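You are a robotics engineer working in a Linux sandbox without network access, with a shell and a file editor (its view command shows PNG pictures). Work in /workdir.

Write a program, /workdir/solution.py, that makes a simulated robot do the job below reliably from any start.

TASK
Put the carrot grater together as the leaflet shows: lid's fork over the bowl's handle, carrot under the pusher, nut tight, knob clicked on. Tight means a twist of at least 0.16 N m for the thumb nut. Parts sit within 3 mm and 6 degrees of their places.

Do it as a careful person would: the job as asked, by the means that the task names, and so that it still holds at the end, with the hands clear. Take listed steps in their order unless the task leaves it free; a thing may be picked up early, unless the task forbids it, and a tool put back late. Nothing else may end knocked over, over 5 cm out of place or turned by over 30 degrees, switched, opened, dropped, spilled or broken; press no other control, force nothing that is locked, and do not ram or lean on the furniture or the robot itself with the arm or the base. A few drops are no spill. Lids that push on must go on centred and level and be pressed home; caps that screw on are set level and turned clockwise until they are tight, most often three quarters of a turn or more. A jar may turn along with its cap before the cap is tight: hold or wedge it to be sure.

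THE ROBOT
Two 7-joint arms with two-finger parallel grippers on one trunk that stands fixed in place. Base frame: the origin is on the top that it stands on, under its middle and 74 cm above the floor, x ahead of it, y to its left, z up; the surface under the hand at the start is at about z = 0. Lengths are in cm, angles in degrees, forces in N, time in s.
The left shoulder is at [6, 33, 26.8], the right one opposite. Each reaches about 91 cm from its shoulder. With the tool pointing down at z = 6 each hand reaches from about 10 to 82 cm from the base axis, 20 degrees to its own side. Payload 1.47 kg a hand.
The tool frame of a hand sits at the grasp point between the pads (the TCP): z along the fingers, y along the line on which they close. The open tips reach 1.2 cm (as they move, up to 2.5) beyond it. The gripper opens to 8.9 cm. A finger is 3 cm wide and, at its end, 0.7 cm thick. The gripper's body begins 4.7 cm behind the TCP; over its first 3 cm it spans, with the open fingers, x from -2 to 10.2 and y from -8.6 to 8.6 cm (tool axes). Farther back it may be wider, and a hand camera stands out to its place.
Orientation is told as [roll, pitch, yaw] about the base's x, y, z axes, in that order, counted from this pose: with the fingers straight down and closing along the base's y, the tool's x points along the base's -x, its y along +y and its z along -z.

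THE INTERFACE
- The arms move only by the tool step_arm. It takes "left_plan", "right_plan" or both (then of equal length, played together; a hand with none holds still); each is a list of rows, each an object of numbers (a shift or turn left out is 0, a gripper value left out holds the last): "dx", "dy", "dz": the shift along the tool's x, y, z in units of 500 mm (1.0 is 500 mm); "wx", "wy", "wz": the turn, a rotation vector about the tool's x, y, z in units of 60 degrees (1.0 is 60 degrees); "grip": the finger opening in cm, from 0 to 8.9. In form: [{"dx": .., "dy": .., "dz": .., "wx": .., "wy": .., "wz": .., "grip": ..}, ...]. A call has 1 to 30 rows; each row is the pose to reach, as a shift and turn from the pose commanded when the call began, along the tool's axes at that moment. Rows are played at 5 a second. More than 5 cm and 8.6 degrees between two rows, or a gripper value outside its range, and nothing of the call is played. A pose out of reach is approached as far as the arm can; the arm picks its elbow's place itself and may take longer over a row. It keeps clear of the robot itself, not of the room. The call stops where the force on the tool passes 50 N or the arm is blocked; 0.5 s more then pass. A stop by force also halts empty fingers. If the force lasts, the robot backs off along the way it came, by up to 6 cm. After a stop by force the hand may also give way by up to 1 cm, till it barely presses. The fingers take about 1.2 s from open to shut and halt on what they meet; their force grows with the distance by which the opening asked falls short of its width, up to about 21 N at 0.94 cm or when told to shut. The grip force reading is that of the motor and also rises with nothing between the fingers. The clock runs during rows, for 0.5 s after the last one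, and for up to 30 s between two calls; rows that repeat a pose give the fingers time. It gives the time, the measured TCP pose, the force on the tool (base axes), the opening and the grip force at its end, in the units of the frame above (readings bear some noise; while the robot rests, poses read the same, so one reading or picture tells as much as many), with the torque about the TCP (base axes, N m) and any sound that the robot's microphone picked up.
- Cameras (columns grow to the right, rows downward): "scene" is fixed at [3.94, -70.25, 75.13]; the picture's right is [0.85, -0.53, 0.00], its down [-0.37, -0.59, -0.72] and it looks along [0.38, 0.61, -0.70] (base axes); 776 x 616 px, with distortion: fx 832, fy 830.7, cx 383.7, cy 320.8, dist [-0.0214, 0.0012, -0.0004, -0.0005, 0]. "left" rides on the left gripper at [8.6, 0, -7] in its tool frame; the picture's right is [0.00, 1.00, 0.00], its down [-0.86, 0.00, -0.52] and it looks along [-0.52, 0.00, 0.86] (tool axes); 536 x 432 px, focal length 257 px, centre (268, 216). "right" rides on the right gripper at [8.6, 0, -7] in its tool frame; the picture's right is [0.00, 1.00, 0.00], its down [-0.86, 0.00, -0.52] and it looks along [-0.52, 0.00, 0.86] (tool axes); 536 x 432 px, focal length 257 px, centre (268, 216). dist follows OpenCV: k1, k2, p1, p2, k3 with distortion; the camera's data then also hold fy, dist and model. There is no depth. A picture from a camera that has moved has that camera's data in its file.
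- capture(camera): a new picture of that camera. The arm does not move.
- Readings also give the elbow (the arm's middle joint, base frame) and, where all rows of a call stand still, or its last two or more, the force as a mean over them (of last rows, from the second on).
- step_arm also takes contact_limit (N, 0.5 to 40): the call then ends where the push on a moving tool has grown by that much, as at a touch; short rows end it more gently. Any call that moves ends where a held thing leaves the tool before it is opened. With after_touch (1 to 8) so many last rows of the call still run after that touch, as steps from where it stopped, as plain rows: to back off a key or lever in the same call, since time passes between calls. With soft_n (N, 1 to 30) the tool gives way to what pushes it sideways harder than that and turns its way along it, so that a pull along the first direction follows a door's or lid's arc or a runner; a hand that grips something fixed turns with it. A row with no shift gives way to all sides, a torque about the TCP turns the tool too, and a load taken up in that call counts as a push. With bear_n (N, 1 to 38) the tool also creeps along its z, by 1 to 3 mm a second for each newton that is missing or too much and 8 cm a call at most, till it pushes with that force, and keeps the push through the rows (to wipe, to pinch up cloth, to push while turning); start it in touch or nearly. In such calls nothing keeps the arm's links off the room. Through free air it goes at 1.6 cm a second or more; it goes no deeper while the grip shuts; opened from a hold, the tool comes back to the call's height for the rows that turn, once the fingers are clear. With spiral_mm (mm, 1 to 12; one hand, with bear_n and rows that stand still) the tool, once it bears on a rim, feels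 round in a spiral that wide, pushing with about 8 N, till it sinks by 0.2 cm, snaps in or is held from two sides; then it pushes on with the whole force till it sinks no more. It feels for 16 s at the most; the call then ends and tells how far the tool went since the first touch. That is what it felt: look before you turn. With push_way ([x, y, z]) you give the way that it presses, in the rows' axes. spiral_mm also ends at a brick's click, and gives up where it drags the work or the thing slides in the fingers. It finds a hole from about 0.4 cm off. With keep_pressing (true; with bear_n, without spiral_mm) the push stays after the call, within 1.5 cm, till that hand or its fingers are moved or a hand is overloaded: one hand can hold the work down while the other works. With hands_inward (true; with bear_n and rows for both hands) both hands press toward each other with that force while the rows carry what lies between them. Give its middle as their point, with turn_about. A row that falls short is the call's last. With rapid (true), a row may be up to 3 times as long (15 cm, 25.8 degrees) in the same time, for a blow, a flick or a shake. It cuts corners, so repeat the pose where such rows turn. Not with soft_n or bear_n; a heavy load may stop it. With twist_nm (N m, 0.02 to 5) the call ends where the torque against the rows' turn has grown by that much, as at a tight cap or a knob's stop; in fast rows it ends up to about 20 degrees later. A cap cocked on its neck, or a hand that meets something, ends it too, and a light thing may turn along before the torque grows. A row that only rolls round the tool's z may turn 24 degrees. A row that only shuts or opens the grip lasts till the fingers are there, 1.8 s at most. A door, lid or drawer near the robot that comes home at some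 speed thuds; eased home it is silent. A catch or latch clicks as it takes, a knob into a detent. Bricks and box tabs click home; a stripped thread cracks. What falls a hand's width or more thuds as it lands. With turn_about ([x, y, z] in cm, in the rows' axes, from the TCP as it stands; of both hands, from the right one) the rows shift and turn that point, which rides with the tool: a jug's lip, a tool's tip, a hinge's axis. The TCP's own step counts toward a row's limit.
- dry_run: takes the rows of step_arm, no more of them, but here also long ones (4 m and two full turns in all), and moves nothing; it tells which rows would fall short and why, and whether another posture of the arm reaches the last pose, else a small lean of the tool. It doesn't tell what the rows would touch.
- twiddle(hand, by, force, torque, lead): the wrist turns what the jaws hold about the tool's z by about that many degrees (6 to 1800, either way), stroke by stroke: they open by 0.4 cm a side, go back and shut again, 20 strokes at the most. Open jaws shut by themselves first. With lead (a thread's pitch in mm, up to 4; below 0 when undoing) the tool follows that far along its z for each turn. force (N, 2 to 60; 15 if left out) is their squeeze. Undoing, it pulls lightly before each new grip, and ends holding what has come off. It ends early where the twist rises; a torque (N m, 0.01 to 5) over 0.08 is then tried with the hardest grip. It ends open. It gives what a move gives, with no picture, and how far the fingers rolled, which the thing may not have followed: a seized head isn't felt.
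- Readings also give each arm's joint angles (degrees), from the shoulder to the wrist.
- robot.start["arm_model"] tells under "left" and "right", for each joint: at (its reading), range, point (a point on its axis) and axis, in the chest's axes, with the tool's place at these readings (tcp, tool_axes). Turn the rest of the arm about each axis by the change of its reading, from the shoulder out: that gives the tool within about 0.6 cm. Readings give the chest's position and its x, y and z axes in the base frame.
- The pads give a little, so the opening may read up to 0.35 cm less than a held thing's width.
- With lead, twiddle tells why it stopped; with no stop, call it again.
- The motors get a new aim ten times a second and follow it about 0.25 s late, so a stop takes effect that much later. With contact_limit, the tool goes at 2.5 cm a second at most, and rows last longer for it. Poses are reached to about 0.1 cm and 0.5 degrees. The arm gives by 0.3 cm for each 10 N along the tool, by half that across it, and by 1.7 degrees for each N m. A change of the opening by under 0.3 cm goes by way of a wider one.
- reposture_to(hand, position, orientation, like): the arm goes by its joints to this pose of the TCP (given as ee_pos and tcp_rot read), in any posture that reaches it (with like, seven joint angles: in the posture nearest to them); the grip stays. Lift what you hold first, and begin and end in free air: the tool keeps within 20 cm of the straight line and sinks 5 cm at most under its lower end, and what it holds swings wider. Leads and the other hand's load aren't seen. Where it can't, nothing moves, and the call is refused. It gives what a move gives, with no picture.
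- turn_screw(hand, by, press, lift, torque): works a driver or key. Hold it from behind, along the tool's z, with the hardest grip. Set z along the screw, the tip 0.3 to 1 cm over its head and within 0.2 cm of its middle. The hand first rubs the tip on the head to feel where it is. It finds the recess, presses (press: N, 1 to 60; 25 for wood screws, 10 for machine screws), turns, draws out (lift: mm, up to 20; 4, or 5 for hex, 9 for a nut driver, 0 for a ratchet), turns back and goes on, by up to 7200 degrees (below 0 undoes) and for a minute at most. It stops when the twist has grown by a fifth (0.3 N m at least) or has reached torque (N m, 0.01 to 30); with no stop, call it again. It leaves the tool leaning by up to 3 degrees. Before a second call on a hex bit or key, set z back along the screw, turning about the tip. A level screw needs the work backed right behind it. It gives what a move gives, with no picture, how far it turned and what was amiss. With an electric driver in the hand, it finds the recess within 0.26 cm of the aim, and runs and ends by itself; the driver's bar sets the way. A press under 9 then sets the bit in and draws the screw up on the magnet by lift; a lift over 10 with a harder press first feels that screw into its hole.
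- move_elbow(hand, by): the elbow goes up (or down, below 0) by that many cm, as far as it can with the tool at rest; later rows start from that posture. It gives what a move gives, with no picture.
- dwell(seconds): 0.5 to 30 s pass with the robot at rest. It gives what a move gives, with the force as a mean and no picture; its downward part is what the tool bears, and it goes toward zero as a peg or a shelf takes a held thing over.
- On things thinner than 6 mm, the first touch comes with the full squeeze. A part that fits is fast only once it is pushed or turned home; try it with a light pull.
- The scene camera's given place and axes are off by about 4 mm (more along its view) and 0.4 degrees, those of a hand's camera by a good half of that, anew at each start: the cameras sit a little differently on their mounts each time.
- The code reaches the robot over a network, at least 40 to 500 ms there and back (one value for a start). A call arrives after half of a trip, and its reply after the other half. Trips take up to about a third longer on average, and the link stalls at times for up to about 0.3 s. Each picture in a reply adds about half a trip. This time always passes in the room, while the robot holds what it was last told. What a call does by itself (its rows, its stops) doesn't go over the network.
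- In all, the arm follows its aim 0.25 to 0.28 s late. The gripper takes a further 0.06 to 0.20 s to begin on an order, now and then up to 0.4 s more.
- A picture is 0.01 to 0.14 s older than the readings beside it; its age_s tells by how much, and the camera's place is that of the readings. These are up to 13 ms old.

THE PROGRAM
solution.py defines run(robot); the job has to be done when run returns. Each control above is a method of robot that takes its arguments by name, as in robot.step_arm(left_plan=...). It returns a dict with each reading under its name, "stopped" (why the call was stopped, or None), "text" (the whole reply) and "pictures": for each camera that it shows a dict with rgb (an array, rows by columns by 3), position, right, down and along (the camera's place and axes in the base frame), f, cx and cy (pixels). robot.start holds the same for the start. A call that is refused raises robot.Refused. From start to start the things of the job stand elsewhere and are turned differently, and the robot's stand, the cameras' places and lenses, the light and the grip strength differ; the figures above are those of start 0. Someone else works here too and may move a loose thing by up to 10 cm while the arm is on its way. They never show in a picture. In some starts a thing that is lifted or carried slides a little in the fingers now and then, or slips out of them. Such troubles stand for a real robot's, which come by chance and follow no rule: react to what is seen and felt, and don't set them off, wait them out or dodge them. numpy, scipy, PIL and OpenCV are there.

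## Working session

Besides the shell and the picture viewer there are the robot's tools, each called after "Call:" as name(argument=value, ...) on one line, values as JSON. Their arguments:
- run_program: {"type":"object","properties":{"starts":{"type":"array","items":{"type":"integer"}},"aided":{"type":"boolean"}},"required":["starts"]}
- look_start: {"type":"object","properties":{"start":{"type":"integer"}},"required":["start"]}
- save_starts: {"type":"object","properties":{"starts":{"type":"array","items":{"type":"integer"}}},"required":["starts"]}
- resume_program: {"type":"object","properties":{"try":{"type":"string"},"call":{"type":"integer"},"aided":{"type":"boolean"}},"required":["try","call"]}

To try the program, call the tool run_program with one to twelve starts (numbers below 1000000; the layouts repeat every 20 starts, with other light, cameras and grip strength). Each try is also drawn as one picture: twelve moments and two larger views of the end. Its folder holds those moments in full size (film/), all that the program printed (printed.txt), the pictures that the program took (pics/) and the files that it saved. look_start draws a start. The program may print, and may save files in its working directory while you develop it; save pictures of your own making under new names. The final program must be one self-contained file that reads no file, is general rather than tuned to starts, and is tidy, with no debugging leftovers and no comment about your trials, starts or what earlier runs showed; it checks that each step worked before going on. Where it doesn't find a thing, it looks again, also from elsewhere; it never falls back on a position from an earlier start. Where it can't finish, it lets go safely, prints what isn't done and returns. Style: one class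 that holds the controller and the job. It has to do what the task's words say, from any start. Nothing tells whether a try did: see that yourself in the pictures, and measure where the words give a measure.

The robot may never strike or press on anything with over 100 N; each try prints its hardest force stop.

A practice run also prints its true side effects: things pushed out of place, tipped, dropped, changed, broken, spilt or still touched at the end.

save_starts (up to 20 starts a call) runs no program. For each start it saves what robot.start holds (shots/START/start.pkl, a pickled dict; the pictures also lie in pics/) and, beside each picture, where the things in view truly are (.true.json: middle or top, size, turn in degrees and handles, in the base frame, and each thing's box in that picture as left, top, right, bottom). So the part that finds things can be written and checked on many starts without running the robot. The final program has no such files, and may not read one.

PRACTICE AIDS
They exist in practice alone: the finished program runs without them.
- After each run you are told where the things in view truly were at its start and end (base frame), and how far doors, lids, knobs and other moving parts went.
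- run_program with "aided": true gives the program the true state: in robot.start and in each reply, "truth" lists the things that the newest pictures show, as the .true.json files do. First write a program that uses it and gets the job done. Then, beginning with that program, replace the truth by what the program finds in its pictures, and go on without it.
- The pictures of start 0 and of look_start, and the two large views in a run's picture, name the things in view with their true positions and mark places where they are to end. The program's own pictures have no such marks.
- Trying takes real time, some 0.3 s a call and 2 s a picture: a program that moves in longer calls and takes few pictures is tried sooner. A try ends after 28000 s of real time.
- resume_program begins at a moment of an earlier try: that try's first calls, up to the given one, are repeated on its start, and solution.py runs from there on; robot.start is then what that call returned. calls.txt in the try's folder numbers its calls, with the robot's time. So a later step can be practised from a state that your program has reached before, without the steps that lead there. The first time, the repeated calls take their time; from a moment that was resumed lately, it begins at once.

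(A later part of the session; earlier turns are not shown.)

```bash
cd /workdir && cat src/c_vision.py
```

```text
# ---------------------------------------------------------------- colours

def hues(rgb):
    """Redness, blueness and lightness, as logarithms."""
    red, green, blue = np.moveaxis(np.log(np.maximum(rgb, 0) + 6), -1, 0)
    return np.stack([red - green, blue - green, (red + green + blue) / 3], axis=-1)


def table_tint(views):
    """The hues of the table top as one camera shows them: common ones, at a set distance from the board's wood."""
    samples = np.concatenate([hues(view.rgb[::4, ::4]).reshape(-1, 3) for view in views])
    samples = samples[samples[:, 2] > np.median(samples[:, 2]) - .7]
    counts, reds, blues = np.histogram2d(*samples[:, :2].T, 200, [(-1, 1)] * 2)
    both = cv2.GaussianBlur(counts, (0, 0), 1.5) * np.roll(cv2.GaussianBlur(counts, (0, 0), 4), (-30, 29), (0, 1))
    red, blue = np.unravel_index(both.argmax(), both.shape)
    return np.median(samples[length(samples[:, :2] - (reds[red], blues[blue])) < .04], axis=0)


def likeness(rgb, tint):
    """How well each pixel suits each of the colours, from 0 to 1."""
    def over(value, softness):
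        return np.clip(.5 + value / softness, 0, 1)

    red, blue, light = np.moveaxis(hues(rgb) - tint, -1, 0)
    orange = over(np.maximum(red - .44, .845 * red + .535 * blue - .22), .08)
    green = over(-red - .3 * blue - .08, .08)
    table = over(.055 - np.hypot(red, blue), .04)
    wood = over(red - blue - .47, .08) * (1 - orange) * (1 - green)
    grey = 1 - np.maximum.reduce([orange, green, table, wood])
    dark = np.maximum(grey * over(-.05 - light, .5), over(-1.2 - light, .3) * (1 - orange) * (1 - green))
    pale, shade = grey * over(light + .85, .2), grey * over(-.55 - light, .3)
    return np.stack([np.ones_like(grey), pale, grey, dark, orange, green, grey, dark, wood + table + shade])


# ---------------------------------------------------------------- fitting models to pictures
# A view holds the picture (`rgb`), the camera (`eye`, `focal`, `centre`), the `doubt` in its mount,
# the pose of its hand (`tool`) and the other things that stood around then (`scene`).

def altered(view, **changes):
    return Record(**{**vars(view), **changes})


def tinted(view, tint):
    """The view with its colours sorted out."""
    return altered(view, tint=tint, suits=np.float16(likeness(cv2.GaussianBlur(view.rgb, (0, 0), .7), tint)))


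def project(view, points):
    local = apply(inverse(view.eye), points)
    return view.focal * local[..., :2] / np.maximum(local[..., 2:], .1) + view.centre, local


def sight(view, pixels):
    rays = np.c_[(pixels - view.centre) / view.focal, np.ones(len(pixels))] @ view.eye[:3, :3].T
    return rays / length(rays)[:, None]


def in_picture(view, pixels, margin):
    """The lowest rows don't count: they can show the camera's housing."""
    return ((pixels > margin) & (pixels < np.multiply(view.rgb.shape[1::-1], (1, .9)) - margin)).all(axis=-1)


def outline(view, form, place):
    """The edges of a thing that a view should show: where, and between which colours."""
    eye = apply(inverse(place), view.eye[:3, 3])
    edges = np.concatenate([form.edges] + [np.reshape(s.contour(eye), (-1, 4, 3)) for s in form.drawn])
    facing = np.einsum('nij,nj->ni', edges[:, 2:], eye - edges[:, 0]) > 0
    crease = facing.all(axis=1) & ((edges[:, 2] * edges[:, 3]).sum(axis=1) < .85)
    lifted = edges[:, 0] + .012 * (edges[:, 2:] * facing[..., None]).sum(axis=1)
    pixels = project(view, apply(place, edges[:, 0]))[0]
    steps = project(view, apply(place, edges[:, 0] + edges[:, 1] * .1))[0] * 10 - pixels * 10
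    keep = (crease | (facing[:, 0] != facing[:, 1])) & in_picture(view, pixels, 4)
    points, pixels, steps = edges[keep, 0], pixels[keep], steps[keep]
    normals = steps[:, ::-1] * (1, -1) / (length(steps)[:, None] + 1e-9)
    direct = apply(place, lifted[keep]) - view.eye[:3, 3]
    rays = np.r_[direct / length(direct)[:, None],
                 sight(view, pixels - 1.5 * normals), sight(view, pixels + 1.5 * normals)]
    depth, colours = (a.reshape(3, -1) for a in cast([(form, place)] + view.scene, view.eye[:3, 3], rays))
    shown = (depth[0] > length(direct) - .03) & ~(depth[1:] < length(direct) - 2.5).any(axis=0)
    return Record(points=points[shown], pixels=pixels[shown], normals=normals[shown],
                  weights=np.minimum(length(steps[shown]) / 2, 1.5), sides=colours[1:, shown].T)


def find_edges(view, edges, reach):
    """The best few edges in the picture across each expected edge: their offsets and quality."""
    offsets = np.arange(-reach - 2.5, reach + 2.6, .5)
    across, along = edges.normals[:, None], edges.normals[:, None, ::-1] * (1, -1)
    strip = 0
    for aside in (-1.2, 0, 1.2):
        spots = (edges.pixels[:, None] + offsets[:, None] * across + aside * along).astype(np.float32)
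        strip = strip + cv2.remap(view.rgb, spots, None, cv2.INTER_CUBIC, borderMode=cv2.BORDER_REPLICATE) / 3
    slope = length(strip[:, 3:-1] - strip[:, 1:-3] + (strip[:, 4:] - strip[:, :-4]) / 2) / 2
    before, here, after = slope[:, 2:-4], slope[:, 3:-3], slope[:, 4:-2]
    peak = (here > before) & (here >= after)
    found = offsets[5:-5] + .25 * (before - after) / np.minimum(before - 2 * here + after, -1e-6)
    quality = peak * here ** 2 / (here ** 2 + (3 + .025 * strip[:, 5:-5].mean(axis=2)) ** 2)
    suits, row = .3 + .7 * likeness(strip, view.tint), np.arange(len(strip))
    sides = np.where(edges.sides == WHITE, STEEL, edges.sides)
    quality *= suits[sides[:, 0], row, 1:-9] * suits[sides[:, 1], row, 9:-1]
    best = np.argsort(-quality / (1 + (found / reach) ** 2), axis=1)[:, :4]
    return np.take_along_axis(found, best, 1), np.take_along_axis(quality, best, 1)


def edge_equations(view, edges, found, place, blur):
    """Normal equations that pull a thing (first six unknowns) and the camera onto found edges."""
    points = apply(place, edges.points)
    pixels, local = project(view, points)
    misses = found[0] - ((pixels - edges.pixels) * edges.normals).sum(axis=1)[:, None]
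    beliefs = found[1] * np.exp(-.5 * (misses / blur) ** 2)
    total = beliefs.sum(axis=1)
    miss, weights = (beliefs * misses).sum(axis=1) / (total + 1e-9), edges.weights * total / (total + .15)
    pull = np.c_[edges.normals, -(edges.normals * local[:, :2]).sum(axis=1) / local[:, 2]]
    pull *= view.focal / local[:, 2:]
    outer = pull @ view.eye[:3, :3].T
    slopes = np.c_[outer, np.radians(np.cross(points - place[:3, 3], outer)),
                   -pull, -np.radians(np.cross(local, pull))]
    weighted = slopes.T * weights / blur ** 2
    return weighted @ slopes, weighted @ miss, edges.weights @ beliefs.max(axis=1)


def fit(form, guess, views, spread, reach=6, pads=None):
    """Moves a thing from `guess` onto the edges in the views.

    `spread` is the doubt in the guess along and about the outer axes. A held thing is placed in the
    frame of the hand, and its spread refers to the frame `pads`. `support` is the share of the edges
    that the pictures bear out, and `remount` corrects the camera's mount.
    """
    measure = np.eye(12)
    if pads is not None:
        measure[:3, :3] = measure[3:6, 3:6] = pads[:3, :3].T
        measure[:3, 3:6] = np.radians(np.cross(pads[:3, 3] - guess[:3, 3], pads[:3, :3].T))
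    prior = measure.T @ np.diag(1 / np.square(np.r_[spread, [views[0].doubt] * 6])) @ measure
    place, remount = guess, pose()
    for reach in [reach] + [r for r in (6, 2.5) if r < reach]:
        traced = []
        for view in views:
            frame = pose() if pads is None else view.tool
            edges = outline(altered(view, eye=view.eye @ remount), form, frame @ place)
            if len(edges.points):
                traced.append((view, inverse(frame) @ view.eye, edges, find_edges(view, edges, reach)))
        for blur in np.geomspace(reach / 2, max(reach / 6, .7), 7):
            matrix, vector, seen = prior, prior @ np.r_[change(place, guess), change(remount, pose())], 0.
            for view, eye, edges, found in traced:
                terms = edge_equations(altered(view, eye=eye @ remount), edges, found, place, blur)
                matrix, vector, seen = matrix + terms[0], vector + terms[1], seen + terms[2]
            steps = np.linalg.solve(matrix, vector).reshape(4, 3)
            place, remount = nudged(place, *steps[:2]), remount @ pose(*steps[2:])
    expected = sum(edges.weights.sum() for _, _, edges, _ in traced)
    return Record(pose=place, remount=remount, support=seen / (expected + 3), expected=expected)


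def best(fits):
    return max(fits, key=lambda result: result.support)


def pad_frame(pinch, grip):
    """Where the pads touch a held part, with y from pad to pad and z along the part."""
    axis = apply(grip, [(pinch.x, 0, z) for z in np.linspace(pinch.low, pinch.high, 20)])
    middle = axis[length(axis - (fingertip(pinch.width) - 1) * UP).argmin()]
    return pose(middle, (0, np.degrees(np.arctan2(grip[0, 2], grip[2, 2])), 0))


def squeezed(pinch, grip):
    """A grip as the pads leave it: they centre the part and set it straight between them."""
    pads = pad_frame(pinch, grip)
    straighten = about(pads[:3, 3], np.degrees(np.cross(grip[:3, 2], pads[:3, 2])))
    return pose((0, -pads[1, 3], 0)) @ straighten @ grip


def fit_held(form, pinch, grip, views, odds):
    """Fits a held part. It has slid along the pads or swung about them if that fits better by the `odds`."""
    def slid(slide):
        return fit(form, slide @ grip, views, (.4, .03, .4, .7, 6, 4), 14, pad_frame(pinch, slide @ grip))

    pads, down = pad_frame(pinch, grip), CAMERA[:3, 1]
    firm = fit(form, grip, views, (.02, .02, .02, .3, .3, .3), pads=pads)
    slides = [pose(), pose(.6 * down), pose(-.6 * down)] + [about(pads[:3, 3], (0, turn, 0)) for turn in (-8, 8)]
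    loose = best(map(slid, slides))
    if loose.support < .45:
        loose = best([loose] + [slid(pose(-depth * grip[:3, 2])) for depth in np.arange(.8, form.radius, .8)])
    return loose if loose.support > odds * firm.support else firm


# ---------------------------------------------------------------- finding things

def staged(view, scene):
    """The view with more things in it. A coarse grid holds their `depth` and their `known` colour."""
    row, column = np.mgrid[2:view.rgb.shape[0]:4, 2:view.rgb.shape[1]:4]
    met = cast(scene, view.eye[:3, 3], sight(view, np.c_[column.ravel(), row.ravel()]))
    depth, colour = (values.reshape(row.shape) for values in met)
    return altered(view, scene=view.scene + scene, depth=np.minimum(depth, view.depth),
                   known=np.where(depth < view.depth, colour, view.known))


def screened(view, colour):
    """The view with the `open` pixels: those where a thing of that colour would stand out."""
    alike = (colour,) if colour in (ORANGE, GREEN, BLACK) else (WHITE, STEEL, CLEAR)
    free = ~np.isin(view.known, (NOTHING, FINGER) + alike)
    free = cv2.erode(np.uint8(free), np.ones((3, 3)))
    return altered(view, open=cv2.resize(free, view.rgb.shape[1::-1], interpolation=cv2.INTER_NEAREST) > 0)


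def match(kind, places, views, blank=0):
    """For each pose: how well a part covers its own colours in the views, and stands out from them.

    Where the views can't tell, the result is `blank`.
    """
    form, every = kind.form, len(kind.form.edges) // 150 + 1
    inner = (form.edges[:, 0] - .15 * form.edges[:, 2:].sum(axis=1))[::every]
    points = places[:, None, :3, 3] + inner @ places[:, :3, :3].transpose(0, 2, 1)
    around = np.array([spin(angle)[:2, 0] for angle in range(0, 360, 15)])
    colours = np.r_[form.colours[::every], [kind.sign[0]] * len(around)]
    weights = np.bincount(form.colours[::every])[form.colours[::every]] ** -.7
    weights = np.r_[weights / weights.sum(), [-.6 / len(around)] * len(around)]
    total, count = .3 * blank, .3
    for view in views:
        pixels = project(view, points)[0]
        halo = np.take_along_axis(pixels, (pixels @ around.T).argmax(axis=1)[..., None], 1) + 5 * around
        pixels = np.concatenate([pixels, halo], axis=1)
        inside = in_picture(view, pixels, 1)
        column, row = np.moveaxis(np.int32(pixels + .5) * inside[..., None], -1, 0)
        inside &= view.open[row, column]
        total = total + (view.suits[colours, row, column] * inside) @ weights
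        count = count + inside @ np.maximum(weights, 0)
    return total / count


def patches(view, colour, radius):
    """Rays through round patches of a colour, about `radius` wide, and the height of the ground."""
    mask = np.uint8((view.suits[colour] > .5) & view.open)
    _, labels, stats, _ = cv2.connectedComponentsWithStats(1 - mask, connectivity=4)
    mask[stats[labels, cv2.CC_STAT_AREA] < 60 * radius ** 2] = 1
    width = cv2.GaussianBlur(cv2.distanceTransform(mask, cv2.DIST_L2, 5), (0, 0), 1)
    row, column = np.nonzero((width == cv2.dilate(width, np.ones((9, 9)))) & (width > 2))
    rays, reach = sight(view, np.c_[column, row]), view.depth[row // 4, column // 4]
    size = width[row, column] * reach / view.focal / radius
    good = (size > .45) & (size < 1.9) & (rays[:, 2] < -.3)
    rays, centres = rays[good], sight(view, np.c_[column, row][good] // 4 * 4 + 2)
    return zip(rays, view.eye[2, 3] + reach[good] * centres[:, 2])


def orientations(kind, leans):
    """The ways in which a part can be turned at some leans, as far as they look different."""
    found = []
    for tip in leans:
        headings = range(0, 360 if tip % 180 else kind.period or 1, 10)
        rolls = range(0, 360 if tip % 180 and kind.period == 360 else 1, 30)
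        found += [spin(heading) @ pose(turn=(0, tip, 0)) @ spin(roll) for heading, roll in product(headings, rolls)]
    return np.array(found)


def in_bowl(kind, bowl, views):
    """Guesses for the spindle in the bowl, where white is lost on white: it leans on the rim, or it stands."""
    shafts = [pose((7.8, 0, 7.15), (0, 0, aside)) @ pose(turn=(0, tip, 0)) @ pose(-along * UP)
              for aside, tip, along in product(range(-40, 41, 10), (50, 60, 70), (6, 8, 10, 12))]
    leaning = guesses(kind, views, [bowl @ spin(angle) @ shafts for angle in range(0, 360, 3)])
    standing = [fit(kind.form, bowl @ pose((x, y, 1)), views, (1, 1, .1, .01, .01, 5), 14)
                for x, y in product(np.linspace(-5.6, 5.6, 9), repeat=2) if np.hypot(x, y) < 6.3]
    return leaning[:4] + [best(standing).pose]


def clear_height(kind, turned, spot):
    """How high a spot of a part is over the part's lowest point, for each way in which it is turned."""
    return -(turned[:, 2, :3] @ (np.r_[kind.form.edges[::3, 0], [(0, 0, 0)]] - spot).T).min(axis=1)


def stances(kind, angle):
    """The ways in which a part can rest at a lean."""
    turned = orientations(kind, [angle])
    heights = clear_height(kind, turned, kind.form.middle)
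    return turned[heights < heights.min() + .15]


def candidates(kind, views, groups):
    """Batches of poses that put a part behind the patches of its colour. A group is some turns and a lift."""
    colour, spot, radius = kind.sign
    rays = [(view.eye[:3, 3], *patch) for view in views for patch in patches(view, colour, radius)]
    for turned, lift in groups:
        heights = lift + clear_height(kind, turned, spot)[:, None]
        for eye, ray, ground in rays:
            places = turned.copy()
            places[:, :3, 3] = eye + ray * (ground + heights - eye[2]) / ray[2] - turned[:, :3, :3] @ spot
            yield places


def guesses(kind, views, batches):
    """The likeliest pose of each batch, the best first and without repeats."""
    found, kept = [], []
    for places in batches:
        scores = match(kind, places, views)
        found.append((scores.max(), places[scores.argmax()]))
    for score, place in sorted(found, key=lambda pair: -pair[0]):
        if score > .2 and all(length(place[:3, 3] - other[:3, 3]) > 1 or abs(lean(place) - lean(other)) > 8
                              for other in kept):
            kept.append(place)
    return kept


def best_views(form, place, views, count):
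    """The views that show most of a thing."""
    def shown(view):
        pixels, local = project(view, apply(place, form.edges[::5, 0]))
        inside = in_picture(view, pixels, 4)
        column, row = np.int32(pixels[inside]).T // 4
        return ((view.depth[row, column] > length(local[inside]) - 3) / length(local[inside])).sum()

    return sorted(views, key=shown)[-count:]


def twins(kind, place, views):
    """The poses of a part that are easily taken for `place`."""
    middle = apply(place, kind.form.middle)
    if lying(place):
        return [place, about(middle, (0, 0, 180)) @ place]
    if kind.period == 360:
        turned = np.array([place @ spin(angle) for angle in range(0, 360, 5)])
        return [place, turned[match(kind, turned, views).argmax()]]
    return [place @ spin(angle) for angle in np.arange(0, kind.period or 1, 23)]


def either_end(kind, place):
    """The pose, and the same upside down if the part can rest on either face."""
    flipped = place @ about(kind.sign[1], (180, 0, 0))
    return [place, flipped] if max(kind.leans) > 135 and not lying(place) else [place]


def ground_under(kind, place, scene):
    """The heights of what is under a part, counted from the part's lowest point."""
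    middle, points = apply(place, kind.form.middle), apply(place, kind.form.edges[::7, 0])
    rays = (points - middle) * (.5, .5, 0) - 20 * UP
    depth = cast(scene, middle + 20 * UP, rays / length(rays)[:, None])[0]
    heights = middle[2] + 20 - 20 * depth / length(rays)
    return np.where(heights < middle[2] + 1, heights, -1).clip(-1) - min(points[:, 2].min(), place[2, 3])


def grounded(kind, place, view):
    """A part moved along the line of sight till it rests on what is under it."""
    way = apply(place, kind.form.middle) - view.eye[:3, 3]
    return nudged(place, way * ground_under(kind, place, view.scene[1:]).max().clip(-1.5, 1.5) / min(way[2], -3))


def tilted(kind, place, angle):
    """A part tipped about its middle till it leans by an angle."""
    axis = np.cross(UP, place[:3, 2]) + (1e-6, 0, 0)
    return about(apply(place, kind.form.middle), axis / length(axis) * (angle - lean(place))) @ place


def rest_angle(kind, place):
    """The nearest of the angles at which a part can rest."""
    return min(kind.leans, key=lambda angle: abs(angle - lean(place)))


def rested(kind, place, scene):
    """The pose that a part falls into when it is let go."""
    place = tilted(kind, place, max(angle for angle in kind.leans if angle < lean(place) + 10))
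    return raised(place, ground_under(kind, place, scene).max())


def borne(kind, place, scene):
    """Whether a part neither floats nor has sunk into the ground."""
    points = apply(place, kind.form.edges[:, 0])
    return gap(points, np.zeros(len(points)), scene) < .45 and ground_under(kind, place, scene).min() < .25


def rating(kind, result, views):
    """How far both edges and colours bear out a fit."""
    return result.support + .5 * match(kind, result.pose[None], views, .5)[0]


def settle(kind, guess, views):
    """Fits a part near a guess. It rests squarely on something unless it clearly looks tipped."""
    def turned(places, spread):
        fits = [fit(kind.form, twin, views, spread) for place in places for twin in twins(kind, place, views)]
        return max(fits, key=lambda result: result.support - .04 * (lean(result.pose) > 135))

    views = [screened(view, kind.sign[0]) for view in views]
    first = fit(kind.form, guess, views, (.7, .7, .2, .01, .01, 5), 10).pose
    level = [grounded(kind, tilted(kind, end, rest_angle(kind, end)), views[-1]) for end in either_end(kind, first)]
    result = turned(level, (.3, .3, .02, .01, .01, 8))
    tipped = best(fit(kind.form, place, views, (.3, .3, .3, 4, 4, 5)) for place in (result.pose, first))
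    far = np.radians(abs(lean(tipped.pose) - rest_angle(kind, tipped.pose))) * kind.form.radius > .6
    if tipped.support > (1.04 if far else 1.12) * result.support and borne(kind, tipped.pose, views[-1].scene[1:]):
        result = turned(either_end(kind, tipped.pose), (.2, .2, .2, 2, 2, 8))
    return altered(result, score=rating(kind, result, views))


def find(kind, views, fallen=False, bowl=None):
    """The best fit of a part anywhere in the views, or None. It may have `fallen` onto things, or into a `bowl`."""
    views, trials = [screened(view, kind.sign[0]) for view in views], []
    likely = guesses(kind, views, candidates(kind, views, [(stances(kind, angle), 0) for angle in kind.leans]))[:9]
    if fallen:
        askew = orientations(kind, range(10, 180, 10))
        likely += guesses(kind, views, candidates(kind, views, [(askew, lift) for lift in (0, 2.5, 5)]))[:6]
    for guess in likely + ([] if bowl is None else in_bowl(kind, bowl, views)):
        near = best_views(kind.form, guess, views, 3)
        tilt = 5 if fallen else .01
        result = fit(kind.form, guess, near, (.7, .7, .3, tilt, tilt, 5), 9)
        trials.append((rating(kind, result, near), result.pose, near))
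    fits = [settle(kind, place, near) for _, place, near in sorted(trials, key=lambda trial: trial[0])[-3:]]
    return max(fits, key=lambda result: result.score, default=None)
```

```bash
cd /workdir && cat src/d_planning.py src/e_grasps.py; cat dev/lib.py
```

```text
# ---------------------------------------------------------------- routes

def polar(hand, tool):
    """A tool pose as its arm sees it: radius, azimuth, height, the wrist's roll and two leans."""
    heading, offset = yaw(tool @ attitude(0)), tool[:3, 3] - BASES[hand]
    return np.r_[length(offset[:2]), bearing(offset), offset[2], wrapped(heading - bearing(offset)),
                 change(pose(), spin(-heading) @ tool @ attitude(0))[3:5]]


def from_polar(hand, values):
    radius, azimuth, height, roll, *leans = values
    return (pose(BASES[hand], (0, 0, azimuth)) @ pose((radius, 0, height), (0, 0, roll))
            @ pose(turn=(*leans, 0)) @ attitude(0))


def swing(hand, start, end, step):
    """Poses round the arm's foot from `start` to `end`, about `step` apart, that begin and end gently."""
    first = polar(hand, start)
    way = polar(hand, end) - first
    distance = length([way[0], way[2], np.radians(way[1]) * max(first[0], first[0] + way[0])])
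    turn = abs(way[1] + way[3]) + length(way[4:])
    shares = np.linspace(0, 1, int(max(distance / step, turn / (2.2 + step))) + 2)[1:]
    return [from_polar(hand, first + way * share ** 2 * (3 - 2 * share)) for share in shares]


def line(start, end, step):
    """Poses along the straight way from `start` to `end`, at most `step` apart."""
    way = change(start, end)
    count = int(max(length(way[:3]) / step, length(way[3:]) / min(2.2 + 2 * step, 8))) + 1
    return [nudged(start, *(way * share).reshape(2, 3)) for share in np.linspace(0, 1, count + 1)[1:]]


def overhead(tool, level):
    """A pose taken up to a level, and on the way out of the shadow of the arms' shoulders."""
    rise = max(level - tool[2, 3], 0)
    away = min(((tool[:3, 3] - base) * (1, 1, 0) for base in BASES.values()), key=length)
    return nudged(tool, rise * UP + away / length(away) * np.clip(19 - length(away), 0, rise))


def arch(hand, start, end, level, reach, step):
    """Poses that go up to a level, across at no more than `reach` from the arm's foot, and down."""
    first, last = overhead(start, level), overhead(end, level)
    drawn_in = [from_polar(hand, np.r_[reach, values[1:]])
                for values in (polar(hand, first), polar(hand, last)) if values[0] > reach]
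    stations = [first, *drawn_in, last]
    across = [place for leg in zip(stations, stations[1:]) for place in swing(hand, *leg, step)]
    return line(start, first, step) + across + line(last, end, step)


def nearest(poses, tool):
    """The pose on a way that a tool has got to."""
    index = min(range(len(poses)), key=lambda i: apart(poses[i], tool))
    around = poses[max(index - 1, 0):index + 2]
    return min((place for pair in zip(around, around[1:]) for place in [pair[0]] + line(*pair, .03)),
               key=lambda place: apart(place, tool))


def descent(start, end, catches):
    """Heights on the way down, close together near the catches and the end."""
    heights = [start]
    while heights[-1] > end:
        careful = any(-.35 < heights[-1] - catch < .75 for catch in (*catches, end + .1))
        heights.append(max(heights[-1] - (.09 if careful else .4), end))
    return heights


def rows(start, poses):
    """The poses as rows of step_arm."""
    steps = [change(pose(), inverse(start) @ place) / (50, 50, 50, 60, 60, 60) for place in poses]
    return [dict(zip(('dx', 'dy', 'dz', 'wx', 'wy', 'wz'), step.tolist())) for step in steps]


def clearance(hand, tools, balls, scene):
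    """The least distance between a scene and the balls of a hand, with its wrist, at some poses."""
    tools = np.reshape(tools, (-1, 4, 4))
    centres = tools[:, None, :3, 3] + balls[:, :3] @ tools[:, :3, :3].transpose(0, 2, 1)
    axis = tools[:, :3, 2]
    wrist = tools[:, :3, 3] - 27 * axis
    inward = BASES[hand] + 50 * UP - wrist
    inward -= axis * (inward * axis).sum(axis=1)[:, None]
    housing = wrist + 7.6 * inward / length(inward)[:, None]
    return gap(np.r_[centres.reshape(-1, 3), housing],
               np.r_[np.tile(balls[:, 3], len(tools)), np.full(len(tools), 5.5)], scene)


def route(hand, start, end, balls, scene, step, lowest):
    """The lowest clear way between two poses. It is empty if there is none."""
    room = min(1.5, clearance(hand, [start, end], balls, scene))
    levels = np.arange(max(min(start[2, 3], end[2, 3]), lowest), 50, 2.5)
    far = max(polar(hand, start)[0], polar(hand, end)[0])
    ways = product(levels, [retreat for retreat in (0, 10, 20, 30) if retreat == 0 or far - retreat > 25])
    for margin, (level, retreat) in product((room - .2, room - .7), sorted(ways, key=sum)):
        if clearance(hand, arch(hand, start, end, level, far - retreat + 1, 1.5), balls, scene) > margin:
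            return arch(hand, start, end, level, far - retreat + 1, step)
    return []


def strain(hand, tools):
    """How awkward poses are for an arm: about 1 when they are hard, and endless out of reach."""
    def beyond(excess, scale):
        return (np.maximum(excess, 0) / scale) ** 2

    offset = tools[..., :3, 3] - BASES[hand]
    wrist = offset - 27 * (tools[..., :3, 2] + UP)
    near, far = length(wrist[..., :2]), length(wrist)
    slope = np.radians(np.interp(far, (30, 45, 70), (72, 62, 30))) - np.arctan2(wrist[..., 2], near)
    slope = np.minimum(slope, np.radians(70))
    forearm = wrist * (1, 1, 0) * (np.cos(slope) / near)[..., None] - np.sin(slope)[..., None] * UP
    forearm = np.einsum('...i,...ij->...j', forearm, tools[..., :3, :3])
    roll, bend = bearing(forearm), np.degrees(np.arccos(np.clip(forearm[..., 2], -1, 1)))
    crowding = length((tools[..., :3, 3] + BASES[hand] * (-1, 1, 0))[..., :2])
    cost = ((roll / 150) ** 4 + beyond(30 - bend, 20) + beyond(bend - 100, 40) + beyond(27 - far, 8)
            + beyond(far - 45, 22) + beyond(32 - crowding, 12))
    wound = (abs(roll) > 165) | (abs(wrapped(yaw(tools @ attitude(0)) - bearing(offset))) > 160)
    return np.where(wound | (abs(bearing(offset)) > 110) | (far > 70) | (far < 18) | (near < 12), np.inf, cost)


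def viewpoint(spot, distance, heading, tilt):
    """The tool pose whose camera looks straight at `spot`."""
    return pose(spot) @ attitude(heading, tilt) @ pose(-CAMERA[:3, 3] - distance * CAMERA[:3, 2])

# ---------------------------------------------------------------- grasps

# How much room a grasp leaves: off other things, between the open fingers, and for the rest of the hand.
CARE = (Record(margin=.7, spare=2.2, slack=.07, cost=0), Record(margin=.4, spare=2, slack=.025, cost=.2),
        Record(margin=.1, spare=1.2, slack=0, cost=.8))


def holds(pinch, toppled):
    """Ways to hold a part with the camera toward its x axis: their cost, and the tool in its frame."""
    end, axis = fingertip(pinch.width), np.arange(pinch.low, pinch.high, .05)[:, None] * UP
    tilts = (35, 45, 55, 70, 90, 110, 125, 135) if toppled else (0, 15, 30, 40, 50)
    for tilt, tip in product(np.unique(np.outer(tilts, (-1, 1))), pinch.tips):
        for past in (.8, .4, 0, -.4) if toppled else (min(abs(tilt) / 40, .75), -.4) if tilt else (0,):
            middle = (-past * np.sign(tilt), 0, tip + 1.5 * abs(np.sin(np.radians(tilt))))
            hold = pose(middle) @ attitude(0, tilt) @ pose(-end * UP)
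            across, _, along = apply(inverse(hold), axis).T
            contact = .05 * ((abs(across) < 1.5) & (along < end - .1) & (along > end - 3.5)).sum()
            look = apply(hold, CAMERA[:3, 3]) - middle
            end_on = abs(look[2]) > .94 * length(look)      # the camera couldn't tell how the part leans
            if contact > .5:
                yield .4 / contact + .02 * pinch.tips.index(tip) + .5 * end_on + .5 * (past < 0), hold


def tip_height(pinch, grip):
    """The height of the fingers' lowest corner over the foot of a held part."""
    end = fingertip(pinch.width)
    return apply(inverse(grip), [(-1.5, 0, end), (1.5, 0, end)])[:, 2].min()


def slant(tools):
    """The cost of a hand that leans, and more so if that puts its camera low."""
    tilt = np.degrees(np.arccos(np.clip(-tools[..., 2, 2], -1, 1)))
    return np.where(tilt < 68, .3 * (tilt / 45) ** 2 + .2 * (tools[..., 2, 0] < -.1), np.inf)


def grasps(kind, pinch, start, goals, ground, others, reluctance, fits):
    """Grasps that take a part from `start` to one of the `goals`, the easiest first.

    The hand may come close to the `ground` but should keep off the `others`.
    `reluctance(hand, tool)` adds to the cost of a grasp.
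    `fits(hand, balls, grip, goal)` tells whether there is room for the hand at a goal.
    """
    def upper_side(place, hold):
        return bearing(place[2, :2]) + 180 * (hold[0, 2] > 0)

    costs, options, done = [], [], set()
    rolls = lying(goals[0]) and kind.period != 360
    for cost, hold in holds(pinch, lean(start) > 45):
        for turn, hand in product([upper_side(start, hold)] if lying(start) else range(0, 360, 15), BASES):
            grasp = pose((pinch.x, 0, 0), (0, 0, turn)) @ hold
            if np.isfinite(slant(start @ grasp)):
                rolled = np.array(goals) @ spin((upper_side(goals[0], hold) - turn) * rolls)
                total = (cost + reluctance(hand, start @ grasp) + strain(hand, start @ grasp)
                         + strain(hand, rolled @ grasp) + slant(rolled @ grasp))
                costs.append([total + care.cost for care in CARE])
                options.append((hand, grasp, rolled))
    costs, itself = np.array(costs), [(kind.form, start)]
    hover = max(apply(start, kind.form.edges[:, 0])[:, 2].max() / 2, 5)
    balls = [[hand_balls(pinch.width + spare, care.slack) for spare in (.5, 1, care.spare)] for care in CARE]

    @cache
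    def room(option, level):
        (hand, grasp, _), (narrow, _, wide) = options[option], balls[level]
        tools = [raised(start @ grasp, height) for height in (0, 1, 2.5, hover)]
        return (clearance(hand, tools[0], narrow, ground + itself) > .1
                and clearance(hand, tools, wide, others) > CARE[level].margin
                and clearance(hand, tools, wide, ground + itself) > .1)

    for index in np.argsort(costs, axis=None)[:np.isfinite(costs).sum()]:
        option, level, goal = np.unravel_index(index, costs.shape)
        hand, grasp, rolled = options[option]
        if option not in done and room(option, level) and fits(hand, balls[level][1], inverse(grasp), rolled[goal]):
            done.add(option)
            yield Record(hand=hand, pinch=pinch, opening=pinch.width + CARE[level].spare, grip=inverse(grasp),
                         tool=start @ grasp, hover=raised(start @ grasp, hover), goal=rolled[goal],
                         cost=costs[option, level, goal])


def free_places(kind, place, ground, others):
    """For each of the roomiest spots on the board and the table, the poses in which a part can lie there."""
    def crowding(spot):
        return length(spot - (38, 0, 0)) / 10 - gap(spot[None], np.array([kind.form.radius + 5]), others)

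    middle = apply(place, kind.form.middle)
    for spot in sorted(np.array(list(product(range(22, 56, 3), range(-21, 22, 3), middle[2:]))), key=crowding):
        places = []
        for turn in range(0, 360, 30):
            turned = pose(spot, (0, 0, turn)) @ pose(-middle) @ place
            heights, balls = ground_under(kind, turned, ground), load_balls(kind.form, turned)
            if np.ptp(heights) < .5 and gap(balls[:, :3], balls[:, 3], others) > 2:
                places.append(raised(turned, heights.max()))
        if places:
            yield places
from scipy.spatial import cKDTree
import pickle, sys, glob, json, time
for f in sorted(glob.glob('/workdir/src/[a-e]_*.py')): exec(compile(open(f).read(), f, 'exec'))
np.set_printoptions(precision=3, suppress=True, linewidth=200)
sys.path.insert(0, '/workdir/dev')
from mont import mont
if 'agreement' not in dir():
    def agreement(a, b, sides): return 1
NOM = CAMERA
def rtool(r, h):
    tool = pose(r[h + '_ee_pos']); tool[:3, :3] = Rotation.from_euler('xyz', r[h + '_tcp_rot'], degrees=True).as_matrix() @ np.diag([-1., 1, -1]); return tool
def load(f):
    p = pickle.load(open('/workdir/runs/' + f + '.pkl', 'rb')); r = p['read']
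    h = min(('left', 'right'), key=lambda h: abs(np.linalg.norm(p['position'] - r[h + '_ee_pos']) - 11.1))
    tool = rtool(r, h)
    return Record(doubt=1e-6, name=f, hand=h, rgb=p['rgb'].astype('f4'), eye=tool @ CAMERA, focal=p['f'], centre=np.array([p['cx'] - .5, p['cy'] - .5]), tool=tool,
                  scene=[(fingers(r[h + '_grip_width']), tool)], truth={t['name']: t for t in p['truth'] or []}, read=r)
def draw(view, form, place, scale=4, pad=12, size=None):
    e = outline(view, form, place)
    if not len(e.points): return np.zeros((10, 10, 3), 'u1')
    lo = np.maximum(e.pixels.min(0) - pad, 0).astype(int); hi = (e.pixels.max(0) + pad).astype(int)
    if size: scale = size / (hi - lo).max()
    im = cv2.resize(view.rgb[lo[1]:hi[1], lo[0]:hi[0], ::-1].clip(0, 255).astype('u1'), None, fx=scale, fy=scale, interpolation=cv2.INTER_CUBIC)
    for p in e.pixels: cv2.circle(im, tuple(np.round(((p - lo + .5) * scale - .5) * 16).astype(int)), 16, (255, 0, 255), -1, cv2.LINE_AA, 4)
    return im
RUNS = {s: ('027' if s < 3 else '028' if s < 15 else '029') + f'_start{s}' for s in range(20)}
SURVEY = 'sr0 sr1 sr2 sr3 sl0 sl1 sl2 sl3'.split(); CAL = 'cr0 cr1 cr2 cr3 cl0 cl1 cl2 cl3'.split()
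NAMES = {'bowl': 'grater bowl', 'spindle': 'drive spindle', 'disc': 'grating disc', 'lid': 'grater lid', 'carrot': 'carrot piece', 'pusher': 'food pusher', 'crank': 'crank arm', 'nut': 'thumb nut', 'knob': 'crank knob', 'board': 'grater board', 'leaflet': 'leaflet'}
def truths(views):
    T = {}
    for v in views:
        for n, t in v.truth.items():
            if t['centre'][2] < 50: T[n] = t
    return {k: T[n] for k, n in NAMES.items() if n in T}
CENTRE = dict(bowl=(1.39, 0, 3.3), spindle=(0, 0, 7.7), disc=(0, 0, .75), lid=(.7, 0, 2.7), carrot=(0, 0, 1.9), pusher=(0, 0, 2.2), crank=(2.74, 0, 1.3), nut=(0, 0, .7), knob=(0, 0, 1.5))
def true_pose(name, t): return pose(t['centre'], (0, 0, t['yaw'])) @ pose(-np.array(CENTRE[name]))
def prepared(s, names=SURVEY + CAL):
    V = [load(f'{RUNS[s]}/{n}') for n in names]
    tint = {h: table_tint([v for v in V if v.hand == h and v.name.split('/')[1][0] == 's']) for h in BASES}
    V = [tinted(v, tint[v.hand]) for v in V]
    return V
def classes(v):
    pal = np.array([(0, 0, 0), (255, 255, 255), (0, 0, 0), (255, 0, 255), (0, 100, 255), (0, 255, 0), (0, 0, 0), (0, 0, 0), (90, 90, 60)], 'f4')
    return (np.einsum('chw,ck->hwk', np.float32(v.suits), pal).clip(0, 255) * (.4 + .6 * getattr(v, 'open', np.ones(1))[..., None])).astype('u1')
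def stage0(v, scene): return staged(altered(v, scene=[], depth=np.inf, known=NOTHING), v.scene + scene)

def calibrated(s):
    import os
    f = f'/tmp/cal{s}.pkl'; V = prepared(s)
    if not os.path.exists(f):
        b = upright(find(PARTS['bowl'], [stage0(v, FIXTURES + [(TOP, pose((40, 0, 2), (0, 0, -90)))]) for v in V[:4]]).pose); M = {}
        for h in ('right', 'left'):
            r = fit(PARTS['bowl'].form, b, [altered(v, doubt=.3) for v in V if v.hand == h], (1, 1, .3, .01, .01, 5), 14); M[h] = r.remount; b = upright(r.pose)
        pickle.dump((b, M), open(f, 'wb'))
    b, M = pickle.load(open(f, 'rb'))
    return [altered(v, eye=v.eye @ M[v.hand]) for v in V], b, M
def room(s):
    V, b, M = calibrated(s)
    V = [stage0(v, []) for v in V]; W = best_views(LEAFLET, b @ LEAFLET_PLACE, V[:8], 3)
    lf = max((fit(LEAFLET, b @ pose((dx, 0, 0)) @ LEAFLET_PLACE, W, (1, 2, .3, .1, .5, 2), 14) for dx in range(-6, 7, 2)), key=lambda r: r.support)
    scene = FIXTURES + [(TOP, b), (BOARD, b), (PEG, b), (WALL, b), (LEAFLET_BULK, lf.pose), (PARTS['bowl'].form, b)]
    return [staged(v, scene) for v in V], b, M, scene
def err(name, p, t):
    c = apply(p, CENTRE[name]) - t['centre']; k = PARTS[name]
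    yaw = wrapped(bearing(p[:2, 0]) - t['yaw'], k.period) if k.period and t['tilt'] < 20 else 0
    return length(c), yaw, lean(p) - t['tilt']

def snap(run, n, without=None):
    d = pickle.load(open(f'/workdir/runs/{run}/s{n:03d}.pkl', 'rb')); s = Record(**d); s.rgb = np.float32(s.rgb)
    s.truth = {k: t for t in d['truth'] or [] for k, m in NAMES.items() if t['name'] == m}
    scene = [(fingers(s.opening), s.tool)] + list(zip((TOP, BOARD), s.ground)) + [(PARTS[k].form, p) for k, p in s.places.items() if k != without]
    s.eye = s.tool @ s.mount[s.hand]; s.tints = s.tint; s.doubt = 1e-6; s.scene = []; s.depth = np.inf; s.known = NOTHING
    if s.hand not in s.tints: return None
    return staged(tinted(s, s.tints[s.hand]), scene)

def raw(run, n):
    d = pickle.load(open(f'/workdir/runs/{run}/s{n:03d}.pkl', 'rb')); s = Record(**d); s.rgb = np.float32(s.rgb)
    s.truth = {k: t for t in d['truth'] or [] for k, m in NAMES.items() if t['name'] == m}
    return s
def view_of(s, tint, mount, scene, doubt=1e-6):
    return staged(tinted(altered(s, doubt=doubt, eye=s.tool @ mount, scene=[], depth=np.inf, known=NOTHING), tint), [(fingers(s.opening), s.tool)] + scene)
def PP(T): return f'{T[:3, 3].round(2)} y{yaw(T):.1f} l{lean(T):.1f}'
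```

```bash
cd /workdir && sed -n 410,420p src/f_job.py; cat dev/g3.py; cat dev/v4.py; cat dev/g1.py; cat dev/t_log.py; cat dev/t_drop.py; grep -n "FIXTURES\|BASES\|^TOP\|^BOARD\|^PEG\|^WALL" src/a_geometry.py src/b_models.py
```

```text
        """Chooses the easiest grasp that takes a part to its seat, if need be by a detour."""
        first, later = tee(islice(self.options(name, self.places[name], PARTS[name].pinches[0]), 25))
        for grasp in chain(takewhile(lambda grasp: grasp.cost < 3, first), self.detours(name), later):
            hand, stops = grasp.hand, grasp.stops
            self.make_room(hand)
            if self.reaches(hand, self.empty_way(hand, grasp.hover, grasp.opening, 30), [grasp.tool],
                            self.loaded_way(grasp, grasp.hover, stops[0], 30), stops[-2:]):
                self.grasp = grasp
                return grasp
        self.lose(name, self.places[name])
        raise RuntimeError(f'no grasp takes the {name} to its place')
import sys; sys.path.insert(0,'/workdir/dev')
from lib import *
exec(open('/workdir/src/f_job.py').read())
from multiprocessing import Pool
def TT(T): return f'{T[:3,3].round(1)} h{yaw(T @ attitude(0)):.0f} t{np.degrees(np.arctan2(-T[2, 0],-T[2,2])):.0f}'
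def job(run,n):
    s=raw(run,n); j=GraterJob.__new__(GraterJob); j.ground=list(zip((TOP,BOARD),s.ground)); j.room=list(zip([f for f,_ in FIXTURES]+[PEG,WALL,LEAFLET_BULK],s.room)); j.places=dict(s.places)
    j.aim=dict(PARKED); j.spoilt=[]; j.clues={}; j.park=lambda h:0; j.reaches=lambda h,*p:all(p); j.built=s.built
    return j
def first(run,name):
    import re
    L=open(f'/workdir/runs/{run}/log.txt').read(); return int(re.search(r'#(\d+)',L[L.index('> install '+name):]).group(1))
def put(j,name,turn,xy=None):
    k=PARTS[name]; p=pose(np.r_[j.places[name][:2,3] if xy is None else xy,5])@turn@pose(-k.form.middle)
    for _ in range(2): p=raised(p,ground_under(k,p,j.ground).max())
    j.places[name]=p
def chain_(j,n):
    o=f'{n} {PP(j.places[n])}:'
    for _ in range(3):
        t0=time.time()
        try: p=j.plan(n)
        except RuntimeError: o+=f' NONE ({time.time()-t0:.0f}s)'; break
        o+=f' | {p.hand[0]} w{p.pinch.width} s{p.opening-p.pinch.width:.1f} {TT(p.tool)} > {TT(p.stops[-1])} c{p.cost:.1f} ({time.time()-t0:.0f}s)'
        if not p.detour: break
        j.places[n]=rested(p.kind,p.goal,j.ground)
    return o
def one(a):
    run,name,h,side=a
    j=job(run,first(run,name))
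    put(j,name,spin(h)@(pose(turn=(0,4.4,0))@pose(turn=(90*side,0,0)) if name=='crank' else pose(turn=(0,90,0))))
    return run+' '+chain_(j,name)
if __name__=='__main__':
    rng=np.random.default_rng(0)
    A=[(run,name,rng.uniform(0,360),rng.choice([-1,1])) for name in sys.argv[1].split(',') for run in sys.argv[2:]]
    with Pool(2) as p:
        for o in p.imap(one,A): print(o,flush=True)
import sys; sys.path.insert(0,'/workdir/dev')
from lib import *
from multiprocessing import Pool
def one(s):
    V,b,M,scene=room(s); T=truths(V); S=V[:8]; o=f'{s:2d}'; t0=time.time(); P={}
    for n in 'lid disc spindle crank pusher carrot knob nut'.split():
        r=find(PARTS[n],S)
        if r is None: o+=f' | {n} NONE'; continue
        S=[staged(v,[(PARTS[n].form,r.pose)]) for v in S]; e=err(n,r.pose,T[n]); P[n]=r.pose
        bad=e[0]>.35 or abs(e[1])>6 and PARTS[n].period==360 or abs(e[2])>3
        o+=f' | {n[:2]} {r.support:.2f} {r.score:.1f}'+(f' !{e[0]:.1f},{e[1]:.0f},{e[2]:.0f}' if bad else '')
    pickle.dump(P,open(f'/tmp/parts{s}.pkl','wb'))
    return o+f' {time.time()-t0:.0f}s'
if __name__=='__main__':
    with Pool(2) as p:
        for o in p.imap(one,[int(a) for a in sys.argv[1:]] or range(20)): print(o)
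import sys; sys.path.insert(0,'/workdir/dev')
from lib import *
exec(open('/workdir/src/f_job.py').read())
from multiprocessing import Pool
def TT(T): return f'h{yaw(T @ attitude(0)):.0f} t{np.degrees(np.arctan2(-T[2, 0],-T[2,2])):.0f}'
def one(s):
    b,M=pickle.load(open(f'/tmp/cal{s}.pkl','rb')); j=GraterJob.__new__(GraterJob)
    from layouts import L
    lf=L[s].get('leaflet'); dx=-(lf['centre'][1]-b[1,3]) if lf else 0
    j.ground=[(TOP,b),(BOARD,b)]; j.room=FIXTURES+[(PEG,b),(WALL,b),(LEAFLET_BULK,b@pose((dx,0,0))@LEAFLET_PLACE)]
    j.places=dict(pickle.load(open(f'/tmp/parts{s}.pkl','rb')),bowl=b); j.park=lambda h:0; j.reaches=lambda h,*p:all(p); o=f'{s:2d}'
    j.aim=dict(PARKED); j.spoilt=[]; j.clues={}
    for n in STEPS:
        t0=time.time()
        try:
            for _ in range(2):
                p=j.plan(n); o+=f' |{n[:2]} {p.hand[0]} {TT(p.tool)}>{TT(p.goal@inverse(p.grip))}'+{2.2:'',2.0:'?',1.2:'!'}[round(p.opening-p.pinch.width,1)]
                if p.cost>1.8: o+=f' c{p.cost:.1f}'
                if not p.detour: break
                o+=f' VIA{p.pinch.width} {p.goal[:3,3].round(1)}'; j.places[n]=p.goal
            j.aim=dict(PARKED); j.aim[p.hand]=b@pose(22*UP)@attitude(105)
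        except RuntimeError: o+=f' |{n} NONE'
        if time.time()-t0>3: o+=f' ({time.time()-t0:.0f}s)'
        j.places[n]=j.seat(n)
    return o
with Pool(2) as p:
    for o in p.imap(one,[int(a) for a in sys.argv[1:]] or range(20)): print(o)
import pickle, time, functools, traceback
np.set_printoptions(precision=2, suppress=True, linewidth=200)
LOG = open('log.txt', 'w', buffering=1)
NAMES = {'bowl': 'grater bowl', 'spindle': 'drive spindle', 'disc': 'grating disc', 'lid': 'grater lid', 'carrot': 'carrot piece', 'pusher': 'food pusher', 'crank': 'crank arm', 'nut': 'thumb nut', 'knob': 'crank knob'}
_job = None; _depth = 0; _n = 0; _t0 = time.time(); STATS = {}; _cur = None
def P(T): return f'{T[:3, 3]} y{yaw(T):.1f} l{lean(T):.1f}'
def TT(T): return f'{T[:3, 3]} h{yaw(T @ attitude(0)):.0f} t{np.degrees(np.arctan2(-T[2, 0], -T[2, 2])):.0f}'
def log(*a): _print(f"{_job.readings['time']:6.1f}" + ' ' * _depth, *a, file=LOG)
_print = print
def print(*a, **k):
    _print(f"{_job.readings['time']:.0f}s", *a, **k); log('PRINT', *a)
def show(x):
    if isinstance(x, np.ndarray) and x.shape == (4, 4): return TT(x) if x[2, 2] < -.3 else P(x)
    if isinstance(x, (list, tuple)): return f'<{len(x)}>'
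    if isinstance(x, Record):
        if hasattr(x, 'support'): return f'fit({P(x.pose)} s{x.support:.2f} e{x.expected:.0f}' + (f' sc{x.score:.2f})' if hasattr(x, 'score') else ')')
        if hasattr(x, 'hover'): return f'plan({x.hand} {TT(x.tool)} -> {TT(x.stops[-1])} spare {x.opening - x.pinch.width:.1f} cost {x.cost:.1f}{" DETOUR" * x.detour})'
        return 'rec'
    return f'{x:.2f}' if isinstance(x, float) else str(x)
def wrap(name, enter=False, extra=None, quiet=None):
    f = getattr(GraterJob, name, None) or globals()[name]
    @functools.wraps(f)
    def g(*a, **k):
        global _depth, _cur
        if name == 'install': _cur = a[1]
        args = ' '.join(show(x) for x in a if not isinstance(x, GraterJob))
        if enter: log('>', name, args)
        _depth += 1
        try: r = f(*a, **k)
        finally: _depth -= 1
        if not (quiet and quiet(r, *a, **k)) and (not enter or r is not None or extra): log(name, '' if enter else args, '=', show(r), extra(r, *a, **k) if extra else '')
        return r
    if hasattr(GraterJob, name): setattr(GraterJob, name, g)
    else: globals()[name] = g
_last = []
_fit = fit
def fit(*a, **k):
    r = _fit(*a, **k); _last.append(r); del _last[:-12]; return r
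_best = best
def best(fits):
    r = _best(fits); _last.append(r); return r
for n in 'survey install pick insert search tighten look_over find_grater set_down press_home cage screw let_go point_crank withdraw'.split():
    if hasattr(GraterJob, n): wrap(n, True)
for n in 'plan locate sits swing_crank'.split(): wrap(n)
wrap('settle', quiet=lambda *a: _cur is None)
for n in 'refit height_over_seat'.split(): wrap(n, extra=lambda *a: show(_last[-1]))
wrap('reaches', quiet=lambda r, *a: r, extra=lambda r, j, h, *legs: [len(l) for l in legs])
wrap('travel', extra=lambda r, j, h, *a, **k: f"J {np.round(j.readings[h + '_joint angles']).astype(int)} elbow z {j.readings[h + '_elbow'][2]}", quiet=lambda r, j, h, *a, **k: j.readings[h + '_elbow'][2] > 48)
wrap('calibrate', extra=lambda r, j, h, s: f"{change(CAMERA, j.mount[h])} {P(j.places['bowl'])}")
wrap('set_grip', extra=lambda r, j, h, o: f"{j.opening(h)} F {j.readings[h + '_gripper_force']}", quiet=lambda r, j, h, o: o > 0)
def pe(r, j, h, poses, **k):
    R = j.readings; t = [l for l in R['text'].split('\n') if l.startswith('heard')]
    if j.load and 'contact_limit' in k and not r: STATS[j.load.name] = STATS.get(j.load.name, 0) + 1
    return f"{k or ''} at {TT(j.tool(h))} off {change(j.tool(h), poses[-1])[:3]} F {R[h + '_wrist_force']} T {R[h + '_torque']} g {j.opening(h)} {(R['stopped'] or '').replace('the force on the tool changed by as much as was asked', 'touch')[:45]} {t or ''}" + (f' H {j.load_offset()}' if j.load else '')
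wrap('play', extra=pe, quiet=lambda r, j, h, poses, **k: r and k.get('contact_limit', 9) > 4 and 'heard' not in j.readings['text'] and not (j.opening(h) < 2.7 and not j.load and abs(j.readings[h + '_torque'][2]) > .06))
for n in ('wiggle', 'ease'): wrap(n, extra=lambda r, j: f"H {j.load_offset()} F {j.readings[j.load.hand + '_wrist_force']} bias {j.load.bias} {j.readings['stopped'] or ''}")
wrap('fit_held', extra=lambda r, f, p, g, v, o: f'moved {change(g, r.pose)}')
_snap = GraterJob.snapshot
def snap(j, hand):
    global _n
    out = {}; cap = j.robot.capture
    class R:
        def __getattr__(s, k): return getattr(robot0, k)
        def capture(s, **k): out.update(cap(**k)); return out
    robot0 = j.robot; j.robot = R()
    try: shot = _snap(j, hand)
    finally: j.robot = robot0
    _n += 1
    d = dict(vars(shot), rgb=np.uint8(shot.rgb), mount=dict(j.mount), tint=dict(j.tint), places=dict(j.places), built=list(j.built), truth=out.get('truth'),
             ground=[p for _, p in j.ground], room=[p for _, p in j.room], load=j.load and (j.load.name, j.load.grip))
    pickle.dump(d, open(f's{_n:03d}.pkl', 'wb'))
    log(f'#{_n}', hand, TT(shot.tool), *[f"TRUE {t['centre']} y{t['yaw']} t{t['tilt']}" for t in out.get('truth') or [] if t['name'] == NAMES.get(_cur)])
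    return shot
GraterJob.snapshot = snap
def run(robot):
    global _job
    _job = GraterJob(robot)
    try: _job.run()
    except Exception: log(traceback.format_exc()); _print(traceback.format_exc()[-600:])
    _print('touches', STATS, 'real', round(time.time() - _t0))
_insert = GraterJob.insert
_todo = None
def insert_(j):
    global _todo, _rng
    if _todo is None:
        _rng = np.random.default_rng(int(abs(j.robot.start['right_ee_pos'][0] * 100 + j.robot.start['left_ee_pos'][1] * 1e4 + j.robot.start['pictures']['scene']['position'][0] * 1e5)))
        _todo = list(_rng.choice(STEPS, 3, replace=False, p=np.array([2, 1, 1, 1, 1, 4, 2, 2]) / 14))
    load = j.load
    if load.name in _todo:
        _todo.remove(load.name)
        poses = j.loaded_way(load, j.aim[load.hand], j.load_goal(load.kind.catches[0][0] + 1.5) @ inverse(load.grip), 1)
        n = min(int(_rng.uniform(2, 24)), len(poses) - 2)
        j.play(load.hand, poses[:n])
        print(f'TEST DROP {load.name} from {P(j.tool(load.hand) @ load.grip)}')
        j.set_grip(load.hand, load.pinch.width + .8)
        j.robot.dwell(seconds=1)
        j.move(load.hand, raised(j.aim[load.hand], 1), 1) if False else None
        j.set_grip(load.hand, 0)
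        j.play(load.hand, poses[n:])
    _insert(j)
GraterJob.insert = insert_
src/b_models.py:89:BASES = {'left': np.array([6., 33, 0]), 'right': np.array([6., -33, 0])}
src/b_models.py:142:FIXTURES = [(POST, pose())] + [(ARM_FOOT, pose(base)) for base in BASES.values()]
src/b_models.py:145:TOP = shape(block(GROUND, (-59, 59), (-45, 35), (-4, -1)))
src/b_models.py:146:BOARD = shape(block(GROUND, (-31, 31), (-18, 14), (-1, 0)))
src/b_models.py:147:PEG = shape(block(GROUND, (-27, -26), (8.5, 9.5), (0, 2.8)))
src/b_models.py:148:WALL = shape(block(NOTHING, (-90, 90), (35, 40), (-1, 120)), block(NOTHING, (-90, 90), (7, 35), (64, 120)))
```

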